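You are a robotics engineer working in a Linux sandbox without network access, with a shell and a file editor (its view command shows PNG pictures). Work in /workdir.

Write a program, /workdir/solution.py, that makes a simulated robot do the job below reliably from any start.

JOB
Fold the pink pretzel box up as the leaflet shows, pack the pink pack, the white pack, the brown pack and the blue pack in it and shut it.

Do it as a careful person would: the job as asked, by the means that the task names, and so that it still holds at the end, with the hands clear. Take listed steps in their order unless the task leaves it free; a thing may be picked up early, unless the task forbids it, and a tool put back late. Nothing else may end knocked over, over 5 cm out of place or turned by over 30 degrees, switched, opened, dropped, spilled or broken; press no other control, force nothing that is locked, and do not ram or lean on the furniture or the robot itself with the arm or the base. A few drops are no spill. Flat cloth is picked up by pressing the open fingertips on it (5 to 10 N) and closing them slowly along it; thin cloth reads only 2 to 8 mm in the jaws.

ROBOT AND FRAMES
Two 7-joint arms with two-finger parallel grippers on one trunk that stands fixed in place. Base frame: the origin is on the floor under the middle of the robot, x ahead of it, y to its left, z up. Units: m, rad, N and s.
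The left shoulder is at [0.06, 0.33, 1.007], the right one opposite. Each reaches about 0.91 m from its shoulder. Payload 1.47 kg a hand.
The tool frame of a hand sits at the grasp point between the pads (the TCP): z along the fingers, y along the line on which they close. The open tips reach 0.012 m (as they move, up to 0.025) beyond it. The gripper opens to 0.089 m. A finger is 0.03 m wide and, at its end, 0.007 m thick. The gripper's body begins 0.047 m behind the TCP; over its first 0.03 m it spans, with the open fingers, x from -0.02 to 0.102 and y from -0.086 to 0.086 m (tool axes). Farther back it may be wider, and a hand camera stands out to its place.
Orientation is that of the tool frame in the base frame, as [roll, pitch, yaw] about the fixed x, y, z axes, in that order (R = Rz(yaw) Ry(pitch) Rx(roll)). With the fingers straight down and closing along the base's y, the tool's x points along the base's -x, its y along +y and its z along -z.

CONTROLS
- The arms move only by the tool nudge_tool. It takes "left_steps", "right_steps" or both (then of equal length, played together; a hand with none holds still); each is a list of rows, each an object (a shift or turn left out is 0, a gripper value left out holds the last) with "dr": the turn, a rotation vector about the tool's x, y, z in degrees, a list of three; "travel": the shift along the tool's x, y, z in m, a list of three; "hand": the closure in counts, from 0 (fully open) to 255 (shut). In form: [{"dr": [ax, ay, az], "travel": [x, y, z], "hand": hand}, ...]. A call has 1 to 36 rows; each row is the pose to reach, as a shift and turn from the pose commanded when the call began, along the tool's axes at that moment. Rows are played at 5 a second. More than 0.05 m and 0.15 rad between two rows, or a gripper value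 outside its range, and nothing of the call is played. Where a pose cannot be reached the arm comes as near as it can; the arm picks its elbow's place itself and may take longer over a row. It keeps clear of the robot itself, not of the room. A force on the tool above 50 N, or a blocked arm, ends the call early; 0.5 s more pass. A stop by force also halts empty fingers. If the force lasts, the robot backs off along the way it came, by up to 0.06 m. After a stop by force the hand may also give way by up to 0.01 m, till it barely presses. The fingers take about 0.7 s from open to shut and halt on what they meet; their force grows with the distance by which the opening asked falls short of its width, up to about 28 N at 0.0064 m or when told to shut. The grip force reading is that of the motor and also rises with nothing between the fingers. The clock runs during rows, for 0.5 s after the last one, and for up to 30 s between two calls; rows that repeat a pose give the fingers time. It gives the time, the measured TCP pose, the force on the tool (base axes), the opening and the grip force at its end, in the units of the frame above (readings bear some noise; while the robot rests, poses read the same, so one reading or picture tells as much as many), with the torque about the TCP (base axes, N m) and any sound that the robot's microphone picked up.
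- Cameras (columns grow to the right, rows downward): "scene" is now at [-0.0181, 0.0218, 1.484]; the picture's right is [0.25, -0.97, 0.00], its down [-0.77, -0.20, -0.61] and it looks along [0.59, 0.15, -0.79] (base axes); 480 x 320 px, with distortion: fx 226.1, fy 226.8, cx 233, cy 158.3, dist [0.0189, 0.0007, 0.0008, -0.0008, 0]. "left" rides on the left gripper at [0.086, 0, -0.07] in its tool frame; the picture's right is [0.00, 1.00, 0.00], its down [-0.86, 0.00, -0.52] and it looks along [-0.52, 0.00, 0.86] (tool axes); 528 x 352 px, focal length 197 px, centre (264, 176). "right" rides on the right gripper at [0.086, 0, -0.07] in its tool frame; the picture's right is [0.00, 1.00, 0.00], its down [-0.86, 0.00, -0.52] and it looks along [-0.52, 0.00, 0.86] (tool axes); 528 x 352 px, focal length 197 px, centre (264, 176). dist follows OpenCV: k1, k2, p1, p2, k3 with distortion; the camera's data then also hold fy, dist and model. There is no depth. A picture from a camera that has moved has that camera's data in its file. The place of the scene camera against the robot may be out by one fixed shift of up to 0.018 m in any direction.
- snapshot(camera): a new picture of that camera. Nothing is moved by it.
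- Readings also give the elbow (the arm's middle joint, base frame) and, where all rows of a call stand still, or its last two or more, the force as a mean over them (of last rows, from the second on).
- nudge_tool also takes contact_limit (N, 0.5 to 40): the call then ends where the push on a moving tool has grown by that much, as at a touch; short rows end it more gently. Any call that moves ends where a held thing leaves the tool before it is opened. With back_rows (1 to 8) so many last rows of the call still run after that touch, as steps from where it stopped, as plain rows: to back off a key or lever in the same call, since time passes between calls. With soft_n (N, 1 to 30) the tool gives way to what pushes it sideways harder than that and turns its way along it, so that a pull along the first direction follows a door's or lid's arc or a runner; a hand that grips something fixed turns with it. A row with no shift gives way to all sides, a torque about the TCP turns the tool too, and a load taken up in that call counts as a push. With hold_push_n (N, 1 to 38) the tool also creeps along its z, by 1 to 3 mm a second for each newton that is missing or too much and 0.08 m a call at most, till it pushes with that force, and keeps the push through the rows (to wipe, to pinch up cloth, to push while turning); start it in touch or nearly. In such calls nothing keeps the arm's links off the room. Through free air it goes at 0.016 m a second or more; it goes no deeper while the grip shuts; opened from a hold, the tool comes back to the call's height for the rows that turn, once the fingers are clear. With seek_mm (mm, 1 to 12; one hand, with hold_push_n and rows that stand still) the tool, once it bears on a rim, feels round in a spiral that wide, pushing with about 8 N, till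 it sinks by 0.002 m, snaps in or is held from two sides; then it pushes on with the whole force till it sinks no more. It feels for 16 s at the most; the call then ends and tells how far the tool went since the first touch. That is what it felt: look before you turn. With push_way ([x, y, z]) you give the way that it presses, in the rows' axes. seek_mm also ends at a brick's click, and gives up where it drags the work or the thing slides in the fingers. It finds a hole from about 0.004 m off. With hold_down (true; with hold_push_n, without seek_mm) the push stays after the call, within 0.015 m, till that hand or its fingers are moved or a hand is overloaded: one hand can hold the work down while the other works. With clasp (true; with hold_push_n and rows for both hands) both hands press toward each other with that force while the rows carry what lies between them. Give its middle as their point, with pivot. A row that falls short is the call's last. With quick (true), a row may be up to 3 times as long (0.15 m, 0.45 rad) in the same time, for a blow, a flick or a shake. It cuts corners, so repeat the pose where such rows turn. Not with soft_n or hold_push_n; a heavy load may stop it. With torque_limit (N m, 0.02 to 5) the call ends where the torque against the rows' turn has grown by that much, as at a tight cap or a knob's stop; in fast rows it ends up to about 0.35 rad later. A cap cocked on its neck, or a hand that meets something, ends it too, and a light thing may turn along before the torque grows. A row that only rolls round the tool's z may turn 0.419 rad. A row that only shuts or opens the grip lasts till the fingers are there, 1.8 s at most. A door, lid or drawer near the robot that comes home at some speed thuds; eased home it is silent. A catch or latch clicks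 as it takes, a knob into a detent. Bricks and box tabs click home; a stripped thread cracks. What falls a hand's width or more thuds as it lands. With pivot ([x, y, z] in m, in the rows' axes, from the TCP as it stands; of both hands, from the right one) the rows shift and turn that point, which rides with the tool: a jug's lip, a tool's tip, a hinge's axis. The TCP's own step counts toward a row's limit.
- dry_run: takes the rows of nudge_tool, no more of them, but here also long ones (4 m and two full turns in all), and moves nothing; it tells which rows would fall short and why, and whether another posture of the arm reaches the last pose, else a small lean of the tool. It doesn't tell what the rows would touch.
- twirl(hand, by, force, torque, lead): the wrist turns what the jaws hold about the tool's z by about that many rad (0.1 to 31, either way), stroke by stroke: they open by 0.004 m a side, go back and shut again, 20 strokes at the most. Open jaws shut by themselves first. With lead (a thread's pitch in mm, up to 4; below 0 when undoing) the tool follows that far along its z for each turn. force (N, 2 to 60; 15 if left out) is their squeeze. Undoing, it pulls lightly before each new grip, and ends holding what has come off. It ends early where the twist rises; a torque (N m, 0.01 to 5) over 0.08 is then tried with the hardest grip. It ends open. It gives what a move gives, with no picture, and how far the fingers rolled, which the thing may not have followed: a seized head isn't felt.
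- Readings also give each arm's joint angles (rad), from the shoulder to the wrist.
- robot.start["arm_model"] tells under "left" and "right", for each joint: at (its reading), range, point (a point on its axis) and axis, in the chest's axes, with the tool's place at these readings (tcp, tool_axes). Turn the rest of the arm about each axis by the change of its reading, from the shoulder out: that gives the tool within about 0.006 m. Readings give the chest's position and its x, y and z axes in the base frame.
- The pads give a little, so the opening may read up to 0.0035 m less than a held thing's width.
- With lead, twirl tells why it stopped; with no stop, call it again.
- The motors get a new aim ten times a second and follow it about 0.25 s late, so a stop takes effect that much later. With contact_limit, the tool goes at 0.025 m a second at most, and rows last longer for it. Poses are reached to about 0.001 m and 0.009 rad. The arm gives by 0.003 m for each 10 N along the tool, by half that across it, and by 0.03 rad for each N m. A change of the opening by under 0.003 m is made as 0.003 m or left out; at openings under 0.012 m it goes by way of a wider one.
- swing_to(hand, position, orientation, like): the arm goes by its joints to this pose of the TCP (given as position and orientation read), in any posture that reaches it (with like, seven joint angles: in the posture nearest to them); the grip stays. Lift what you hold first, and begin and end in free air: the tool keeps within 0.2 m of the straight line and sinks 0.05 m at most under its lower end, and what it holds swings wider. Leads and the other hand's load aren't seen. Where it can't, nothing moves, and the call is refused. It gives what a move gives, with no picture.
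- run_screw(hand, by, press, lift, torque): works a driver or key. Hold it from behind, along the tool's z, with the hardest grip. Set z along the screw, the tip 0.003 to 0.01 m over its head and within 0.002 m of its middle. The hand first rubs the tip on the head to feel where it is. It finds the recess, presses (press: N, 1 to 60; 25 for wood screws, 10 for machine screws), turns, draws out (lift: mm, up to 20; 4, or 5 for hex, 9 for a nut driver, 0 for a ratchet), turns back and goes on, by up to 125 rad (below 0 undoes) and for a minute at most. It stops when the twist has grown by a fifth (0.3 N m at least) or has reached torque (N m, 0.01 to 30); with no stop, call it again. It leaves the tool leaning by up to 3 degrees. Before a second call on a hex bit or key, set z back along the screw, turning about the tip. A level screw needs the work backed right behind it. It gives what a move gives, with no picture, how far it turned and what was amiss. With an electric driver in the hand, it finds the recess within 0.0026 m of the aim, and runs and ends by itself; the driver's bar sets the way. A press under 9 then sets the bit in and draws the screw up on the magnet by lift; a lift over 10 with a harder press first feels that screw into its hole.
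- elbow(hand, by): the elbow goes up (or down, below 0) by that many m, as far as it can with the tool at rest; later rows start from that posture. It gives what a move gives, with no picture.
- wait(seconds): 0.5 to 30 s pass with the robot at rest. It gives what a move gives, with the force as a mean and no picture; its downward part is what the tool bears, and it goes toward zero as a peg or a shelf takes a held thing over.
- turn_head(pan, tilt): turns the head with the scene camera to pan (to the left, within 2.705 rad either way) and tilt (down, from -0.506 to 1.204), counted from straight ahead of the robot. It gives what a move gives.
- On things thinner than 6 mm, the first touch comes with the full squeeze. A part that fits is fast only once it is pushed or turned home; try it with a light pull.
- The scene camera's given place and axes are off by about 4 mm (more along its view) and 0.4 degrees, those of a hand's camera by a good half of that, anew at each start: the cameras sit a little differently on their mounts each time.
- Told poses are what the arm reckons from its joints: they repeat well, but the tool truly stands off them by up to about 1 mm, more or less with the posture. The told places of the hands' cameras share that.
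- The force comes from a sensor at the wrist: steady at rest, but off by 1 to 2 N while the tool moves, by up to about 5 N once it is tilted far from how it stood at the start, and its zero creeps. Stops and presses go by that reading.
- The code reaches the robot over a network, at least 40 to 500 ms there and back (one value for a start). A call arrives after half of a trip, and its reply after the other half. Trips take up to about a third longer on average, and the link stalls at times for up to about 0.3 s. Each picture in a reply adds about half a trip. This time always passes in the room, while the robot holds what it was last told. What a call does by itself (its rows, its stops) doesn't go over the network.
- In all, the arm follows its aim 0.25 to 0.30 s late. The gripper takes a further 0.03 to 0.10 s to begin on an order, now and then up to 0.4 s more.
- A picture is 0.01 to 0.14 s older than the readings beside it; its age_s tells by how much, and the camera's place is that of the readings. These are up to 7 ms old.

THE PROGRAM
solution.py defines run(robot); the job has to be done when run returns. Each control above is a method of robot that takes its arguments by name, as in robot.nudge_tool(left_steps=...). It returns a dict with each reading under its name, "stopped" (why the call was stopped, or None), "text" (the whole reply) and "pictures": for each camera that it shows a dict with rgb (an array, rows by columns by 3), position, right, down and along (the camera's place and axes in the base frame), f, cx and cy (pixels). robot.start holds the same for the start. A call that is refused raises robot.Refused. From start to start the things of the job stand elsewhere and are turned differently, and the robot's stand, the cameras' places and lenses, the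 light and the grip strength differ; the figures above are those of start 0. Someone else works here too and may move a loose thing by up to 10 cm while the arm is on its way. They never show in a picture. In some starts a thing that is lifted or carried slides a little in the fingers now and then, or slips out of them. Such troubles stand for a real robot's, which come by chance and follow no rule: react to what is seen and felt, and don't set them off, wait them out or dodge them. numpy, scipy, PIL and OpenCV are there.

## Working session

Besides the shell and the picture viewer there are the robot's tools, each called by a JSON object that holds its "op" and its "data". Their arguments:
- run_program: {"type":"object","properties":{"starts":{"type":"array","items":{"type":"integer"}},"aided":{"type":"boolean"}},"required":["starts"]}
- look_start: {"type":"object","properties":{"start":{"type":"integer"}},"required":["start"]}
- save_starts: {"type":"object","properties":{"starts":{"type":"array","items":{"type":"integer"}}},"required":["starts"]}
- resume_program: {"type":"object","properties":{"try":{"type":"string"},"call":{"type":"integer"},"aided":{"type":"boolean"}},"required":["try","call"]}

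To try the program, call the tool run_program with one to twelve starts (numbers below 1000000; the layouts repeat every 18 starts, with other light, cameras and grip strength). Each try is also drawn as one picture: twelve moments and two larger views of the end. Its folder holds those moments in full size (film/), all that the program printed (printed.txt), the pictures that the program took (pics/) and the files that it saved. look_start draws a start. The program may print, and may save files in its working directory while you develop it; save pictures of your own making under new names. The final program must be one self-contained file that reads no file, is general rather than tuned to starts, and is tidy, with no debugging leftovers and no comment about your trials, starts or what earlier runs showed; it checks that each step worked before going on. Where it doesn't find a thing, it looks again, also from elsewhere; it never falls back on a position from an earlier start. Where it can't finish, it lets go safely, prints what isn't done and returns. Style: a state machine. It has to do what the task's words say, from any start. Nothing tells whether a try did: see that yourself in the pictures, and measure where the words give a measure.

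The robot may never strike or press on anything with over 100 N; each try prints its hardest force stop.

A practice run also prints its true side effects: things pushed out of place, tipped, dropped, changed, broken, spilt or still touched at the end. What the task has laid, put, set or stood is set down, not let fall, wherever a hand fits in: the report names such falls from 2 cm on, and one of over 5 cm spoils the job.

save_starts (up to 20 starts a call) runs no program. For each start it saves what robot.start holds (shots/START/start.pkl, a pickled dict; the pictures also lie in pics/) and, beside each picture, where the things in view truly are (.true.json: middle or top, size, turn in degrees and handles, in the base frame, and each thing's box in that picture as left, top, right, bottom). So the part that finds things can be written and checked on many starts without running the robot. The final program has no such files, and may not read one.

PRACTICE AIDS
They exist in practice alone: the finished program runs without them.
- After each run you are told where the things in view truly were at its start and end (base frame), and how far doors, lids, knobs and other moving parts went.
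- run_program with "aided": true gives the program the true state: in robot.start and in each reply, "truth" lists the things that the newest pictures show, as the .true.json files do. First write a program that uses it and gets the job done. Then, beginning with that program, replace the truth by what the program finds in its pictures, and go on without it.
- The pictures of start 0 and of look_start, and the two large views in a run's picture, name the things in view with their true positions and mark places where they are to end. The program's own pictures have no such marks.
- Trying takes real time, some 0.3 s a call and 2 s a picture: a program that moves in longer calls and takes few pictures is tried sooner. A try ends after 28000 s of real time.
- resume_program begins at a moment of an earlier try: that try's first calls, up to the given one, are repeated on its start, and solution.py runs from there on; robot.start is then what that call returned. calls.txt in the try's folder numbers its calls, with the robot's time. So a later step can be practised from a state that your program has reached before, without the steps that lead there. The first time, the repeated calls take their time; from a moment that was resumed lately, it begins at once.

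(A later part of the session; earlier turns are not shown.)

```bash
cd /workdir && cat dev/job.py
```

```text
# ---------------------------------------------------------------- the job

STEPS = {'fold_sides': 'the sides are not up', 'fold_ears': 'the ears are not in',
         'raise_front': 'the front wall is not up', 'lock_front': 'the inner wall is not in its slots',
         'raise_back': 'the back wall is not up', 'fold_wings': 'the wings and the flap are not in',
         'fill': 'not every pack is in the box', 'shut': 'the lid is not shut'}
TRAY = {'far side': 90, 'near side': 90, 'front wall': 90, 'wall top': 87, 'inner wall': 93,
        'far front ear': 90, 'near front ear': 90}
# colour: where it is set down in the box (u, v, heading), how far it is pushed aside, where it is gripped
STOWAGE = {'pink': ((22, -33, 90), -23, 0), 'white': ((-34, -21, 0), -23, 0),
           'brown': ((-22, 39, 90), 23, 0), 'blue': ((24, 47, 0), 0, 22)}
MOST_SETBACKS = 10


class Job:
    """The state machine. Each state gives the next one; after a setback it goes on with a new survey."""

    def __init__(self, robot):
        self.rig = Rig(robot)
        self.left, self.right = self.rig.left, self.rig.right
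        self.todo, self.to_stow = list(STEPS), list(STOWAGE)
        self.box, self.table, self.packs = Box(500, 150, 0), None, {}
        self.hold, self.came_from, self.calibrated = None, None, False

    def run(self):
        state, setbacks = self.survey, 0
        while state:
            try:
                state = state()
            except Setback as reason:
                setbacks += 1
                print(f'{state.__name__}: {reason}')
                self.let_go()
                state = self.survey if setbacks < MOST_SETBACKS else None
        print('Not done: ' + ', '.join(STEPS[step] for step in self.todo) + '.' if self.todo else 'Done.')

    def next_step(self):
        return getattr(self, self.todo[0])

    def step_done(self):
        self.todo.pop(0)
        return self.next_step() if self.todo else None

    def let_go(self):
        """Put down what is held and lift both hands clear, whatever has happened."""
        self.hold = None
        for arm in (self.right, self.left):
            for action in (self.put_down, self.open_up, lambda arm: arm.withdraw(150)):
                try:
                    action(arm)
                except Setback as reason:
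                    print(f'letting go: {reason}')

    def put_down(self, arm):
        """Take a pack that is still in the fingers back to where it came from."""
        if arm.carrying and arm.opening > SQUEEZED + 0.8:
            carry_pack(arm, *self.came_from, 72)
            set_pack_down(arm, *self.came_from)

    def open_up(self, arm):
        arm.carrying = False
        if arm.opening > arm.width + 0.8:
            arm.move(arm.shifted(width=min(arm.opening + 10, OPEN)), close=8)

    # ------------------------------------------------------------ where things are and where they belong

    @property
    def locked(self):
        return 'lock_front' not in self.todo

    @property
    def loose(self):
        return [name for name, angle in self.box.angles.items() if angle and not (self.locked and name in TRAY)]

    def station(self, locked):
        """Where the box is worked on: there the panels that are to be lifted next overhang the table's edge."""
        inward, y, yaw = (135, 20, 18) if locked else (88, 130, -16)
        return Frame(self.table.edge + inward, min(y, self.table.left_end - 375), yaw)

    def check_box(self, sight, held=False):
        """Follow the box in a new picture."""
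        box = fit_box(self.box, [sight], self.loose, 2.0 if held else 20.0)
        require(box or held, 'the box is not where it was')
        self.box = box or self.box
        return sight

    def stand_by(self, arm):
        """Wait beside the box, looking at it."""
        place = self.box.pose((10, 290 if arm is self.left else -190, 165), grip_axes(0), arm.width)
        if not arm.is_at(place):
            arm.travel(place)
        return arm.look()

    def unpin(self):
        if self.hold:
            arm, self.hold = getattr(self, self.hold.hand), None
            arm.withdraw()
            self.stand_by(arm)

    def pin(self, hold):
        """Have one hand pin the box in this way; gives the other hand."""
        arm, other = (self.left, self.right) if hold.hand == 'left' else (self.right, self.left)
        if self.hold is not hold:
            self.unpin()
            self.check_box(self.stand_by(other))
            arm.travel(hold.over(self.box, 110 - hold.point[2]))
            self.check_box(other.look())
            require(self.box.near(self.station(self.locked), 14, 4), 'the box has moved')
            hold.apply(arm, self.box)
            self.hold = hold
            self.check_box(other.look())
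        return other

    # ------------------------------------------------------------ getting ready

    def survey(self):
        """Find the table, the box and the packs."""
        sights = []
        for x, spread in ((500, 0), (640, -60), (430, 120)):
            for arm, y in ((self.left, 290 + spread), (self.right, -230 - spread)):
                arm.travel(BASE.pose((x, y, 285), grip_axes(0, 180, 25)), height=240)
            sights += [self.left.look(), self.right.look()]
            box = self.find_box(sights[-2:])
            if box is None:
                continue
            self.box = box
            if not self.calibrated:
                self.calibrate(sights[-2:])
            self.table = Table(sights)
            self.packs = find_packs(sights, self.box, self.table)
            if set(self.to_stow) <= set(self.packs):
                return self.clear
        raise Setback('the box or a pack was not found')

    def find_box(self, sights):
        box = search_box(self.box, sights)
        fitted = fit_box(box, sights, self.loose)
        if fitted is None:
            for name in ('back wall', 'lid', 'front wall', 'far side', 'near side', 'far wing', 'near wing', 'flap'):
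                if not (self.locked and name in TRAY):
                    box = read_fold(box, sights, name)
            fitted = fit_box(search_box(box, sights), sights, [name for name in PANELS if box.angles[name]])
        return fitted

    def calibrate(self, sights):
        """Find how the hand cameras sit on their mounts, from views of the blank from several sides."""
        for arm, v, heading in ((self.left, 200, 90), (self.left, -10, -90), (self.right, -140, -90)):
            x, y, _ = self.box.world((0, v, 0))
            if arm is self.right:
                self.left.travel(BASE.pose((430, 450, 240), grip_axes(0)))
                y = min(y, 60)
            arm.travel(BASE.pose((min(x - 30, 540), y, 200), grip_axes(heading)))
            sights = sights + [arm.look()]
        box = fit_box(self.box, sights, mounts=(self.left.mount, self.right.mount))
        if box is None:
            self.left.mount[:] = self.right.mount[:] = 0
            raise Setback('the views of the blank do not agree')
        self.box, self.calibrated = box, True

    def work_area(self):
        """A map of all that the box and the fingers will still sweep over."""
        stops = [self.box] + [self.station(locked) for locked in (False, True)[self.locked:]]
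        areas = []
        for start, end in zip(stops, stops[1:]):
            front = -135 if end.yaw == stops[-1].yaw else -228
            areas += [rectangle(start.toward(end, share), (-160, 160), (front, 380)) for share in np.linspace(0, 1, 8)]
        return on_map(areas)

    def parking_place(self, name, pack, grip):
        """The nearest roomy place for that pack from which an upright hand can take it."""
        xs, ys, _ = np.moveaxis(table_grid(MAP_X, MAP_Y, 0), -1, 0)
        others = [footprint(place, 12) for other, place in self.packs.items() if other != name]
        taken = ~self.table.bare | on_map(others + [corners for corners, _ in self.box.faces().values()])
        shoulder, busy = self.right.kinematics.shoulder, self.work_area()
        handy = (np.hypot(xs - shoulder[0], ys - shoulder[1]) < 660) & (xs < self.table.edge + 250)
        options = []
        for yaw in (pack.yaw,) if grip.lean else (0, 90, -90):
            in_the_way = share_under(busy, yaw, 43, 48) > 0.001
            fits = handy & (share_under(taken, yaw, 44, 48) < 0.001) & ~(in_the_way & (grip.lean == 0))
            cost = (np.hypot(xs - pack.x, ys - pack.y) + abs(wrapped(yaw - pack.yaw)) / 3 + 150 * in_the_way
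                    + 900 * share_under(taken & (xs > self.table.edge + 10), yaw, 70, 85)
                    + 3 * np.maximum(self.table.edge + 75 - xs, 0))
            options += [(cost[i, j], Frame(xs[i, j], ys[i, j], yaw)) for i, j in np.argwhere(fits)]
        tried = []
        for _, place in sorted(options, key=lambda option: option[0]):
            if not any(place.near(other, 25, 1) for other in tried):
                if grip.suits(self.right, place) and Grip().suits(self.right, place):
                    return place
                tried.append(place)
        raise Setback(f'there is no room for the {name} pack')

    def plan_grip(self, pack, behind=0.0):
        """The end of the pack to turn the camera to, and the grip, that keep the hand back from the table's rear."""
        outward = heading(pack.origin - self.right.kinematics.shoulder)
        body = np.array([(x, y, -70) for x, y in ((102, -35), (102, 35), (0, -86), (0, 86))])
        options = []
        for lean in (0, 10, 20, 28, 36):
            for end in (0, 180):
                grip, turned = Grip(lean, behind), Frame(pack.x, pack.y, wrapped(pack.yaw + end))
                askew = abs(wrapped(turned.yaw - outward))
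                tip, R, _ = grip.pose(turned, 0, SQUEEZED)
                rear = ((tip + body @ R.T) @ (1, 0, -0.45)).max() + 0.45 * TABLE - self.table.edge
                if askew < (100 if lean else 160) and grip.suits(self.right, turned):
                    options.append((max(rear, 360) + 0.4 * lean + 0.02 * askew, turned, grip))
        require(options, 'a pack is out of reach')
        return min(options, key=lambda option: option[0])[1:]

    def make_way(self, arm):
        """Take a hand out of the other one's way."""
        place = BASE.pose((self.table.edge + 60, 470 if arm is self.left else -330, 220), grip_axes(0), arm.width)
        if not arm.is_at(place):
            arm.travel(place)

    def pick_up(self, name, place, grip):
        """Close in on a pack, looking again on the way, and grip it."""
        if np.linalg.norm((self.left.tip - place.origin)[:2]) < 330 or self.left.tip[1] < place.y + 200:
            self.make_way(self.left)
        self.right.travel(grip.pose(place, 100, 64))
        for within in (30, 8, 8):
            seen = refine_pack(self.right.look(), self.box, place, within)
            require(seen, f'the {name} pack is not where it was')
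            arrived, place = self.right.height < 60 and seen.near(place, 3, 5), seen
            if arrived:
                break
            self.right.move(grip.pose(place, 40, 64))
        self.packs[name] = place
        take_pack(self.right, place, grip)
        self.came_from = place, grip

    def clear(self):
        """Move a pack that is in the way, or awkward to reach, to a bare place."""
        busy = self.work_area()
        for name in sorted(self.to_stow, key=lambda name: self.packs[name].x):
            place, grip = self.plan_grip(self.packs[name])
            if grip.lean or np.any(busy & on_map([footprint(place, 0)])):
                goal = self.parking_place(name, place, grip)
                self.pick_up(name, place, grip)
                carry_pack(self.right, goal, grip, 38)
                set_pack_down(self.right, goal, grip)
                self.table.bare |= on_map([footprint(self.packs[name], 8)])
                self.packs[name] = goal
                return self.clear
        return self.align

    def align(self):
        """Bring the box to its station."""
        goal = self.station(self.locked)
        self.unpin()
        self.check_box(self.stand_by(self.left))
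        for _ in range(6):
            if self.box.near(goal, 5, 2):
                return self.next_step()
            if self.locked:
                grip_front_wall(self.right, self.box)
                slide_by_front_wall(self.right, self.box, goal)
                release_front_wall(self.right)
            else:
                drag(self.rig, self.box, goal)
            self.box = self.box.at(goal)
            sight = self.stand_by(self.left)
            self.box = search_box(self.box, [sight])
            self.check_box(sight)
        raise Setback('the box would not come to its station')

    # ------------------------------------------------------------ the leaflet's steps

    def fold(self, name, hinge, camera, length, last, enough, **how):
        """Fold one panel with the left hand until it is seen to stay up."""
        for _ in range(5):
            if self.box.angles[name] >= enough:
                return
            fold_panel(self.left, hinge(), camera, length, last, **how)
            self.left.move(hinge().pose((8, 0, 150), grip_axes(camera), OPEN))
            sight = self.left.look()
            self.box = read_fold(self.box.folded({name: last / 2}), [sight], name)
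            self.check_box(sight, held=True)
        require(self.box.angles[name] >= enough, f'the {name} would not stay up')

    def fold_sides(self):
        self.pin(FLOOR_FRONT)
        for side, s in SIDES.items():
            self.fold(side + ' side', lambda: self.box.child(s * SIDE, 40, 90 - 90 * s), 90 * s, 54, 149, 48,
                      overhang=side == 'near')
        return self.step_done()

    def fold_ears(self):
        for end, hold in (('back', FLOOR_FRONT), ('front', FLOOR_BACK)):
            for _ in range(3):
                out = [side for side in SIDES if self.box.angles[f'{side} {end} ear'] < 55]
                if not out:
                    break
                arm = self.pin(hold)
                arm.move(arm.shifted(width=0), close=45)
                for side in out:
                    fold_ear(arm, self.box, side, end)
                    self.box = self.box.folded({f'{side} {end} ear': 83, side + ' side': 58})
                sight = self.stand_by(arm)
                for side in out:
                    self.box = read_fold(self.box, [sight], f'{side} {end} ear')
                self.check_box(sight, held=True)
            require(all(self.box.angles[f'{side} {end} ear'] >= 55 for side in SIDES), f'a {end} ear would not stay in')
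        return self.step_done()

    def square_sides(self):
        """Stand the sides upright and keep them so by pressing on the back ears."""
        if self.hold is not BACK_EARS:
            arm = self.pin(FLOOR_BACK)
            arm.move(arm.shifted(width=0), close=45)
            for side in SIDES:
                straighten_side(arm, self.box, side)
                self.box = self.box.folded({side + ' side': 74})
            self.stand_by(arm)
            self.pin(BACK_EARS)
            self.box = self.box.folded({'far side': 90, 'near side': 90})

    def raise_front(self):
        self.pin(FLOOR_BACK)
        for _ in range(3):
            raise_front_wall(self.right, self.box)
            sight = self.stand_by(self.right)
            self.box = read_fold(self.box.folded({'front wall': 45, 'wall top': 8}), [sight], 'front wall')
            self.check_box(sight, held=True)
            if self.box.angles['front wall'] > 25:
                return self.step_done()
        raise Setback('the front wall would not stay up')

    def lock_front(self):
        self.square_sides()
        self.rig.clicks = 0
        self.box = self.box.folded({'front wall': 50, 'wall top': 50, 'inner wall': 45})
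        roll_inner_wall(self.right, self.box)
        self.hold = None
        self.left.withdraw(85)
        press_tabs(self.left, self.right, self.box)
        release_front_wall(self.right)
        self.box = self.box.folded(TRAY)
        self.stand_by(self.right)
        require(self.rig.clicks >= 2, 'the tabs did not click home')
        self.step_done()
        return self.align

    def raise_back(self):
        self.check_box(self.stand_by(self.left))
        grip_front_wall(self.right, self.box)
        for side in SIDES:
            tuck_ear(self.left, self.box, side)
            self.box = self.box.folded({side + ' back ear': 90})
        self.stand_by(self.left)
        release_front_wall(self.right)
        self.pin(FLOOR_MIDDLE)
        raise_back_wall(self.left, self.box)
        self.box = self.box.folded({'back wall': 3, 'lid': 8, 'flap': 34})
        return self.step_done()

    def fold_wings(self):
        self.pin(LID_FLAT)
        self.box = self.box.folded({'back wall': 0, 'lid': 0})
        for side, s in SIDES.items():
            self.fold(side + ' wing', lambda: self.box.child(s * WING, 255, 90 - 90 * s), 90 * s, 46, 175, 80,
                      overhang=side == 'near')
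        self.fold('flap', lambda: self.box.child(15, FLAP, 90), -90, 45, 175, 80, narrow=40)
        self.stand_by(self.left)
        self.unpin()
        return self.step_done()

    def look_inside(self):
        """Look straight down into the box; gives the places of the packs on its floor."""
        self.right.travel(self.box.pose((0, -55, 115), grip_axes(90, 270, 20), OPEN))
        return find_stowed(self.check_box(self.right.look()), self.box)

    def fill(self):
        arm = self.right
        self.look_inside()
        while self.to_stow:
            name = self.to_stow[0]
            spot, push, behind = STOWAGE[name]
            place, grip = self.plan_grip(self.packs[name], behind)
            require(not grip.lean, f'the {name} pack is awkward to reach')
            self.pick_up(name, place, grip)
            goal = self.box.child(*spot)
            carry_pack(arm, goal, grip, 66)
            seen = fit_box(self.box, [self.stand_by(self.left)], self.loose)
            require(seen and seen.near(self.box, 5, 2.5), 'the box has moved')
            set_pack_down(arm, goal, grip, CARD)
            if push:
                push_pack(arm, goal, push)
            require(any(place.distance(goal.child(0, push, 0)) < 10 for place in self.look_inside()),
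                    f'the {name} pack is not in its place')
            self.to_stow.pop(0)
        return self.step_done()

    def shut(self):
        self.pin(WALL_TOP)
        swing_lid_over(self.left, self.box)
        self.hold = None
        self.right.move(*[self.right.shifted(self.box.axes @ by) for by in ((0, -4, 9), (0, -20, 40), (0, -110, 80))], step=10)
        self.right.resync()
        self.box = self.box.folded({'back wall': 88, 'lid': 89, 'flap': 90})
        press_lid_home(self.left, self.box)
        self.stand_by(self.left)
        sight = self.stand_by(self.right)
        self.box = read_fold(self.box, [sight], 'lid')
        require(self.box.angles['lid'] > 82, 'the lid sprang open')
        return self.step_done()


def run(robot):
    Job(robot).run()
```

```bash
cd /workdir && cat dev/eyes.py
```

```text
# ---------------------------------------------------------------- the box

def mirrored(half):
    return half + [(-u, v) for u, v in reversed(half)]


def blank_panels():
    """name: (parent, a point of the hinge, the way the panel runs from it, outline), on the flat blank.

    u runs from the near side to the far side and v from the front wall to the lid.
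    """
    panels = {
        'floor': (None, (0, 0), (0, 1), mirrored([(SIDE, -WALL), (SIDE, WALL)])),
        'front wall': ('floor', (0, -WALL), (0, -1), mirrored([(83, -WALL), (83, -141.1)])),
        'wall top': ('front wall', (0, -141.1), (0, -1), mirrored([(81, -141.1), (81, -145.8)])),
        'inner wall': ('wall top', (0, -145.8), (0, -1), mirrored([(81, -145.8), (78.5, -196.8), (63, -196.8),
                                                                  (60, -199.3), (31, -199.3), (28, -196.8)])),
        'back wall': ('floor', (0, WALL), (0, 1), mirrored([(83, WALL), (83, LID)])),
        'lid': ('back wall', (0, LID), (0, 1), mirrored([(WING, LID), (WING, FLAP)])),
        'flap': ('lid', (0, FLAP), (0, 1), mirrored([(74.5, FLAP), (64.5, 353.5)]))}
    for side, s in SIDES.items():
        panels[side + ' side'] = ('floor', (s * SIDE, 0), (s, 0),
                                  [(s * SIDE, -EAR), (s * 137.1, -EAR), (s * 137.1, EAR), (s * SIDE, EAR)])
        for end, e in ENDS.items():
            ear = [(85, EAR), (135.6, EAR), (135.6, 124), (126, 143.5), (85, 143.5)]
            panels[f'{side} {end} ear'] = (side + ' side', (0, e * EAR), (0, e), [(s * u, e * v) for u, v in ear])
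        wing = [(WING, 146.5), (91, 150), (103, 160), (114, 175), (126, 197.5), (126, 285), (WING, 303)]
        panels[side + ' wing'] = ('lid', (s * WING, 0), (s, 0), [(s * u, v) for u, v in wing])
    return panels


PANELS = blank_panels()


class Box(Frame):
    """The box as it is believed to be: the middle of its floor, and the angle of every fold."""

    def __init__(self, x, y, yaw, angles=None):
        super().__init__(x, y, yaw)
        self.angles = {**dict.fromkeys(PANELS, 0.0), **(angles or {})}

    def at(self, place):
        return Box(place.x, place.y, place.yaw, self.angles)

    def folded(self, angles):
        return Box(self.x, self.y, self.yaw, {**self.angles, **angles})

    def faces(self, eye=np.zeros(3)):
        """name: (corners of the panel's face that is seen from `eye`, {fold that carries it: (axis, pivot)})."""
        placed, faces = {None: (self.axes, self.origin + Z * CARD / 2, {})}, {}
        for name, (parent, hinge, way, outline) in PANELS.items():
            R, t, folds = placed[parent]
            pivot, axis = np.array([*hinge, 0.0]), np.array([way[1], -way[0], 0.0])
            folds = {**folds, name: (R @ axis, t + R @ pivot)}
            R = R @ turn(axis, self.angles[name])
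            t = folds[name][1] - R @ pivot
            face = math.copysign(CARD / 2, (eye - t) @ R[:, 2])
            placed[name], faces[name] = (R, t, folds), (np.array([(u, v, face) for u, v in outline]) @ R.T + t, folds)
        return faces


# ---------------------------------------------------------------- pictures

def ramp(values, low, high):
    return np.clip((values - low) / (high - low), 0, 1)


def sample(image, pixels, outside=0.0):
    pixels = np.asarray(pixels, np.float32)
    return cv2.remap(image, pixels[..., 0], pixels[..., 1], cv2.INTER_LINEAR, borderValue=(outside,) * 3)


def table_grid(xs, ys, z):
    return np.stack(np.broadcast_arrays(np.asarray(xs, float)[:, None], np.asarray(ys, float), TABLE + z), -1)


def filled(shape, polygons):
    mask = np.zeros(shape, np.float32)
    for polygon in polygons:
        cv2.fillPoly(mask, [np.round(np.clip(polygon, -4000, 4000) * 16).astype(np.int32)], 1.0, shift=4)
    return mask


class Sight:
    """A picture of a hand camera. `mount` is that camera's error: a shift in mm and a turn in degrees."""

    def __init__(self, picture, mount):
        rgb, self.f = np.asarray(picture['rgb'], np.float32), picture['f']
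        self.centre = np.array([picture['cx'], picture['cy']]) - 0.5
        if 'dist' in picture:
            lens = lambda fy: np.array([[self.f, 0, self.centre[0]], [0, fy, self.centre[1]], [0, 0, 1]])
            rgb = cv2.undistort(rgb, lens(picture['fy']), np.array(picture['dist']), None, lens(self.f))
        self.told_eye = np.array(picture['position']) * 1000
        self.told_axes = np.array([picture[axis] for axis in ('right', 'down', 'along')]).T
        self.mount, self.shape = mount, rgb.shape[:2]
        self.rose = rgb @ np.float32([1, -2, 1])
        self.logs = np.log(cv2.GaussianBlur(rgb, (0, 0), 0.6) + 8)
        light, red, blue = self.logs[..., 1], *(self.logs[..., i] - self.logs[..., 1] for i in (0, 2))
        woody = (red > 0.03) & (blue < -0.2) & (light > 4)
        wood = [np.median(part[woody]) for part in (light, red, blue)] if woody.sum() > 3000 else (5.0, 0.19, -0.34)
        self.tint = np.dstack([light - wood[0], red - wood[1], blue - wood[2]]).astype(np.float32)
        _, red, blue = cv2.split(self.tint)
        self.pink = ramp(red + blue, 0.30, 0.40) * ramp(red, -0.04, 0.02) * ramp(light, 3.7, 4.0)
        self.wood = ramp(blue, 0.21, 0.13) * ramp(red, -0.18, -0.12) * ramp(light, 3.6, 3.9)
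        self.card_odds = 1.3 * self.pink - 0.7 * self.wood - 0.3

    @property
    def eye(self):
        return self.told_eye + self.told_axes @ self.mount[:3]

    @property
    def axes(self):
        return self.told_axes @ turn(self.mount[3:], 1)

    def project(self, points):
        local = (points - self.eye) @ self.axes
        return self.f * local[..., :2] / np.maximum(local[..., 2:], 5.0) + self.centre

    def plan(self, image, grid, outside=0.0):
        return sample(image, self.project(grid), outside)

    def silhouette(self, box):
        return filled(self.shape, [self.project(corners) for corners, _ in box.faces(self.eye).values()])


# ---------------------------------------------------------------- finding the box

BLOOM = 0.45                     # pixels by which the card looks larger than it is


def search_box(box, sights):
    """The place on the whole table at which the box covers the most pink and the least wood."""
    cell, half = 6.0, 64
    xs, ys = np.arange(100, 1000, cell), np.arange(-600, 900, cell)
    best = (-np.inf, box)
    plans = [sight.plan(sight.card_odds, table_grid(xs, ys, 0)) for sight in sights]
    for yaw in np.arange(-90, 90, 4.0):
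        guess, score = box.at(Frame(box.x, box.y, yaw)), 0
        for sight, plan in zip(sights, plans):
            rays = [corners - sight.eye for corners, _ in guess.faces().values()]
            shadows = [sight.eye + ray * (TABLE - sight.eye[2]) / np.minimum(ray[:, 2:], -20) for ray in rays]
            kernel = filled((2 * half + 1,) * 2, [(s - guess.origin)[:, 1::-1] / cell + half for s in shadows])
            score = score + cv2.filter2D(plan, -1, kernel, borderType=cv2.BORDER_CONSTANT)
        i, j = np.unravel_index(np.argmax(score), score.shape)
        best = max(best, (score[i, j], box.at(Frame(xs[i], ys[j], yaw))), key=lambda pair: pair[0])
    return best[1]


def outline_marks(box, sight, reach):
    """Points of the box's silhouette, and how far out, in pixels, the picture shows its edge at each.

    Gives the points, their outward normals, those offsets, the folds that carry each point and the
    number of points at which the picture plainly disagrees. Panels seen edge-on show no pink and are left out.
    """
    points, ways, carriers, edge_on = [], [], [], []
    for corners, folds in box.faces(sight.eye).values():
        normal, view = np.cross(*(corners[1:3] - corners[0])), sight.eye - corners.mean(0)
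        if abs(normal @ view) < 0.2 * np.linalg.norm(normal) * np.linalg.norm(view):
            edge_on.append(sight.project(corners))
        for start, end in zip(corners, np.roll(corners, -1, 0)):
            count = int(np.linalg.norm(end - start) / 7)
            points += [start + (end - start) * (k + 1) / (count + 1) for k in range(count)]
            ways += [(end - start) / np.linalg.norm(end - start)] * count
            carriers += [folds] * count
    points = np.array(points)
    pixels = sight.project(points)
    normals = (sight.project(points + ways) - pixels)[:, ::-1] * (1, -1)
    normals /= np.linalg.norm(normals, axis=1, keepdims=True) + 1e-9
    across = lambda image, steps: sample(image, pixels[:, None] + normals[:, None] * np.array(steps)[:, None])
    covered = across(sight.silhouette(box), (-4, -2, 2, 4)) @ (1, 1, -1, -1)
    normals *= np.sign(covered)[:, None]
    usable = (np.abs(covered) > 1.7) & np.all((pixels > 6) & (pixels < np.array(sight.shape[::-1]) - 7), axis=1)
    usable &= across(filled(sight.shape, edge_on), (-4, -2, 0, 2)).sum(1) < 0.1
    steps = np.arange(-reach - 3, reach + 3.1, 0.5)
    drop = cv2.filter2D(across(sight.rose, steps), -1, np.float32([[1, 2, 2, 1.5, 0, -1.5, -2, -2, -1]]) / 6.5)
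    pink, wood = across(sight.pink, steps), across(sight.wood, steps)
    peak = 6 + np.argmax((drop * np.roll(pink, 5, 1) * (1 - np.roll(pink, -5, 1)))[:, 6:-6], axis=1)
    rows = np.arange(len(points))
    near = peak[:, None] + np.arange(-3, 4)
    weights = np.maximum(drop[rows[:, None], near] - 0.6 * drop[rows, peak, None], 1e-6)
    offsets = (steps[near] * weights).sum(1) / weights.sum(1) - BLOOM
    found = usable & (drop[rows, peak] > 15) & (pink[rows, peak - 5] > 0.5) & (pink[rows, peak + 5] < 0.5)
    wrong = usable & ~found & ((wood[:, :4].mean(1) > 0.5) | (pink[:, -4:].mean(1) > 0.5))
    return points[found], normals[found], offsets[found], [carriers[i] for i in rows[found]], wrong.sum()


def fit_box(box, sights, loose=(), doubt=20.0, mounts=()):
    """Fit the box's place, known to about `doubt`, and its `loose` folds to the edges in the pictures.

    The cameras' `mounts`, if given, are fitted as well. Gives None if the pictures don't agree.
    """
    spread = np.array([doubt, doubt, doubt / 3] + [8] * len(loose) + [2.5, 2.5, 3, 0.3, 0.3, 0.3] * len(mounts))
    state = prior = np.concatenate([[box.x, box.y, box.yaw], [box.angles[name] for name in loose], *mounts])
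    for reach in (14, 9, 5, 3, 3):
        slopes, offsets, wrong = [], [], 0
        for sight in sights:
            points, normals, offset, carriers, disagree = outline_marks(box, sight, reach)
            if len(points) < 3:
                continue
            spin = lambda axis, pivot, p=points: np.cross(axis, p - pivot) * math.pi / 180
            motions = [X + 0 * points, Y + 0 * points, spin(Z, box.origin)]
            for name in loose:
                carried = np.array([name in folds for folds in carriers])
                motions.append(spin(*carriers[carried.argmax()][name]) * carried[:, None] if carried.any() else 0 * points)
            for mount in mounts:
                own = sight.axes.T * (mount is sight.mount)
                motions += [0 * points - axis for axis in own] + [-spin(axis, sight.eye) for axis in own]
            slopes.append(((sight.project(points + motions) - sight.project(points)) * normals).sum(-1).T)
            offsets.append(offset)
            wrong += disagree
        if not slopes:
            return None
        slopes, offsets = np.vstack(slopes), np.concatenate(offsets)
        change = np.zeros(len(state))
        for scale in (reach, reach / 2, reach / 4, 0.8):
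            weighted = slopes.T / (1 + ((offsets - slopes @ change) / scale) ** 2)
            change = np.linalg.solve(weighted @ slopes + np.diag(spread ** -2.0),
                                     weighted @ offsets + (prior - state) / spread ** 2)
        state = state + change
        box = Box(*state[:3], {**box.angles, **dict(zip(loose, state[3:]))})
        for mount, values in zip(mounts, state[3 + len(loose):].reshape(-1, 6)):
            mount[:] = values
    agree = np.sum(np.abs(offsets - slopes @ change) < 1.5)
    box.agreement = agree, len(offsets) + wrong
    return box if agree >= 20 and agree >= 0.7 * (len(offsets) + wrong) else None


def read_fold(box, sights, name):
    """The box with that fold at the angle whose silhouette suits the pictures best."""
    def score(angle):
        fit = sum(np.vdot(sight.silhouette(box.folded({name: angle})), sight.card_odds) for sight in sights)
        return fit - abs(angle - box.angles[name])
    return box.folded({name: max(np.arange(0.0, 101, 4), key=score)})


# ---------------------------------------------------------------- finding the table

CELL = 5.0
MAP_X, MAP_Y = np.arange(200, 950, CELL), np.arange(-850, 850, CELL)


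def on_map(polygons):
    return filled((len(MAP_X), len(MAP_Y)), [(p[:, 1::-1] - (MAP_Y[0], MAP_X[0])) / CELL for p in polygons]) > 0


def share_under(marked, yaw, half_length, half_width):
    """For every place on the map, the share of marked cells under a rectangle that lies there."""
    outline = rectangle(Frame(0, 0, yaw), (-half_length, half_length), (-half_width, half_width))
    kernel = filled((49, 49), [outline[:, 1::-1] / CELL + 24])
    return cv2.filter2D(marked.astype(np.float32), -1, kernel / kernel.sum())


def rectangle(frame, us, vs):
    return frame.world([(us[0], vs[0], 0), (us[1], vs[0], 0), (us[1], vs[1], 0), (us[0], vs[1], 0)])


def footprint(pack, margin):
    return rectangle(pack, *[(-size / 2 - margin, size / 2 + margin) for size in PACK[:2]])


class Table:
    """The wooden top: its front edge (x), its left end (y) and a map of where it is bare."""

    def __init__(self, sights):
        wood = lambda xs, ys: np.max([sight.plan(sight.wood, table_grid(xs, ys, 0)) for sight in sights], axis=0)
        xs = np.arange(180.0, 620)
        self.edge = self.steepest(xs, wood(xs, np.arange(-400, 400, 4)).mean(1), 'front edge')
        ys = np.arange(900.0, 200, -1)
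        self.left_end = self.steepest(ys, wood(self.edge + np.arange(10, 320, 4), ys).mean(0), 'left end')
        self.bare = wood(MAP_X, MAP_Y) > 0.4

    @staticmethod
    def steepest(places, profile, what):
        rise = np.convolve(profile, np.r_[np.ones(6), 0, -np.ones(6)] / 6, 'valid')
        require(rise.max() > 0.15, f"the table's {what} was not found")
        return float(places[6 + rise.argmax()])


# ---------------------------------------------------------------- finding the packs

COLOURS = {'pink': (-0.03, 0.07, 0.32), 'white': (0.15, -0.11, 0.25),        # against the wood: log brightness,
           'brown': (-0.30, -0.05, 0.27), 'blue': (0.04, -0.25, 0.37)}       # log red/green and log blue/green
PACK_SCORE, STOWED_SCORE = 0.85, 0.42


def pack_kernels(yaw, cell):
    """Weights over a pack that lies at this heading: its body against its surroundings, its edges against its band."""
    reach = np.arange(-int(58 / cell), int(58 / cell) + 1) * cell
    along, across, _ = np.abs(np.moveaxis((table_grid(reach, reach, 0) - Z * TABLE) @ turn(Z, yaw), -1, 0))
    out = np.maximum(along - PACK[0] / 2, across - PACK[1] / 2)
    bell = lambda distance, width: np.exp(-0.5 * (distance / max(width, cell / 2)) ** 2)
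    on_band = ramp(across, 25, 22)
    body, around, rim = ramp(out, 2, -4), bell(out - 7, 3), bell(out, 1.0)
    band_edges, band = bell(along - 5, 1.0) * on_band, ramp(along, 2.8, 1.8) * on_band
    body, around, rim, band_edges, band = ((k / k.sum()).astype(np.float32) for k in (body, around, rim, band_edges, band))
    return body, body - around, 0.7 * rim + band_edges - 1.2 * band - 0.5 * around


def pack_maps(sight, box, xs, ys, z):
    """Plan views of packs that lie at height z: what is neither table nor card, edges, roughness and colour."""
    gradient = np.sqrt(sum(cv2.Sobel(sight.logs, -1, *order) ** 2 for order in ((1, 0), (0, 1))).mean(2)) / 8
    rough = ramp(cv2.blur(np.minimum(gradient, 0.05), (3, 3)), 0.010, 0.026)
    thing = (1 - sight.wood) * (1 - sight.silhouette(box) * sight.pink * (1 - rough))
    middle, top = table_grid(xs, ys, z + PACK[2] / 2), table_grid(xs, ys, z + PACK[2])
    return (sight.plan(thing, middle), sight.plan(np.tanh(gradient / 0.05), top), sight.plan(rough, middle),
            sight.plan(sight.tint, middle))


def spot_packs(sight, box, xs, ys, yaws, z=0.0):
    """Everything on that grid that looks like a pack, best first: (score, place, {colour: how unlike it}).

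    In the box, at a height z, a pack does not stand out from its surroundings and is known by its edges alone.
    """
    cell = xs[1] - xs[0]
    thing, edges, rough, tint = pack_maps(sight, box, xs, ys, z)
    kernels = [pack_kernels(yaw, cell) for yaw in yaws]
    match = lambda plan, kernel: cv2.filter2D(plan, -1, kernel, borderType=cv2.BORDER_REPLICATE)
    scores = np.array([match(edges, lines) + (0 if z else match(thing, shape)) for _, shape, lines in kernels])
    best, spots, half = scores.max(0), [], len(kernels[0][0]) // 2
    while best.max() > (STOWED_SCORE if z else PACK_SCORE):
        i, j = np.unravel_index(best.argmax(), best.shape)
        k = scores[:, i, j].argmax()
        mean = lambda plan: np.tensordot(kernels[k][0], cv2.getRectSubPix(plan, (2 * half + 1,) * 2, (int(j), int(i))), 2)
        if mean(rough) > 0.55:
            unlike = {name: float(np.linalg.norm((mean(tint) - colour) * (0.3, 1, 1))) for name, colour in COLOURS.items()}
            spots.append((float(best[i, j]), Frame(xs[i], ys[j], yaws[k]), unlike))
        best[np.hypot(xs[:, None] - xs[i], ys - ys[j]) < 48] = 0
    return spots


def find_packs(sights, box, table):
    """colour: place, for the packs that these pictures show on the table."""
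    xs, ys = np.arange(table.edge - 30, table.edge + 520, 2.5), np.arange(-800, table.left_end, 2.5)
    spots = [spot for sight in sights for spot in spot_packs(sight, box, xs, ys, np.arange(0.0, 180, 10))]
    ranked = sorted(((score - 4 * unlike[name], name, place) for score, place, unlike in spots for name in COLOURS
                     if unlike[name] < 0.13), key=lambda entry: -entry[0])
    packs = {}
    for _, name, place in ranked:
        if name not in packs and all(place.distance(other) > 45 for other in packs.values()):
            packs[name] = place
    return packs


def find_stowed(sight, box):
    """The places of the packs that lie on the box's floor."""
    steps = np.arange(-130.0, 131)
    spots = spot_packs(sight, box, box.x + steps, box.y + steps, box.yaw + np.arange(0.0, 180, 5), CARD)
    return [place for _, place, _ in spots if np.abs(box.local(footprint(place, 0))).max() < WALL + 5]


def refine_pack(sight, box, place, within):
    """The exact place of the pack that lies within that distance of `place`; None if there is none."""
    for cell, reach, yaws in ((2.0, within, np.arange(-90.0, 90, 10)), (1.0, 5, np.arange(-8.0, 9, 2))):
        steps = np.arange(-reach - 60, reach + 61, cell)
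        spots = spot_packs(sight, box, place.x + steps, place.y + steps, place.yaw + yaws)
        spots = [spot for _, spot, _ in spots if spot.distance(place) < reach + 3]
        if not spots:
            return None
        place = spots[0]
    return place
```

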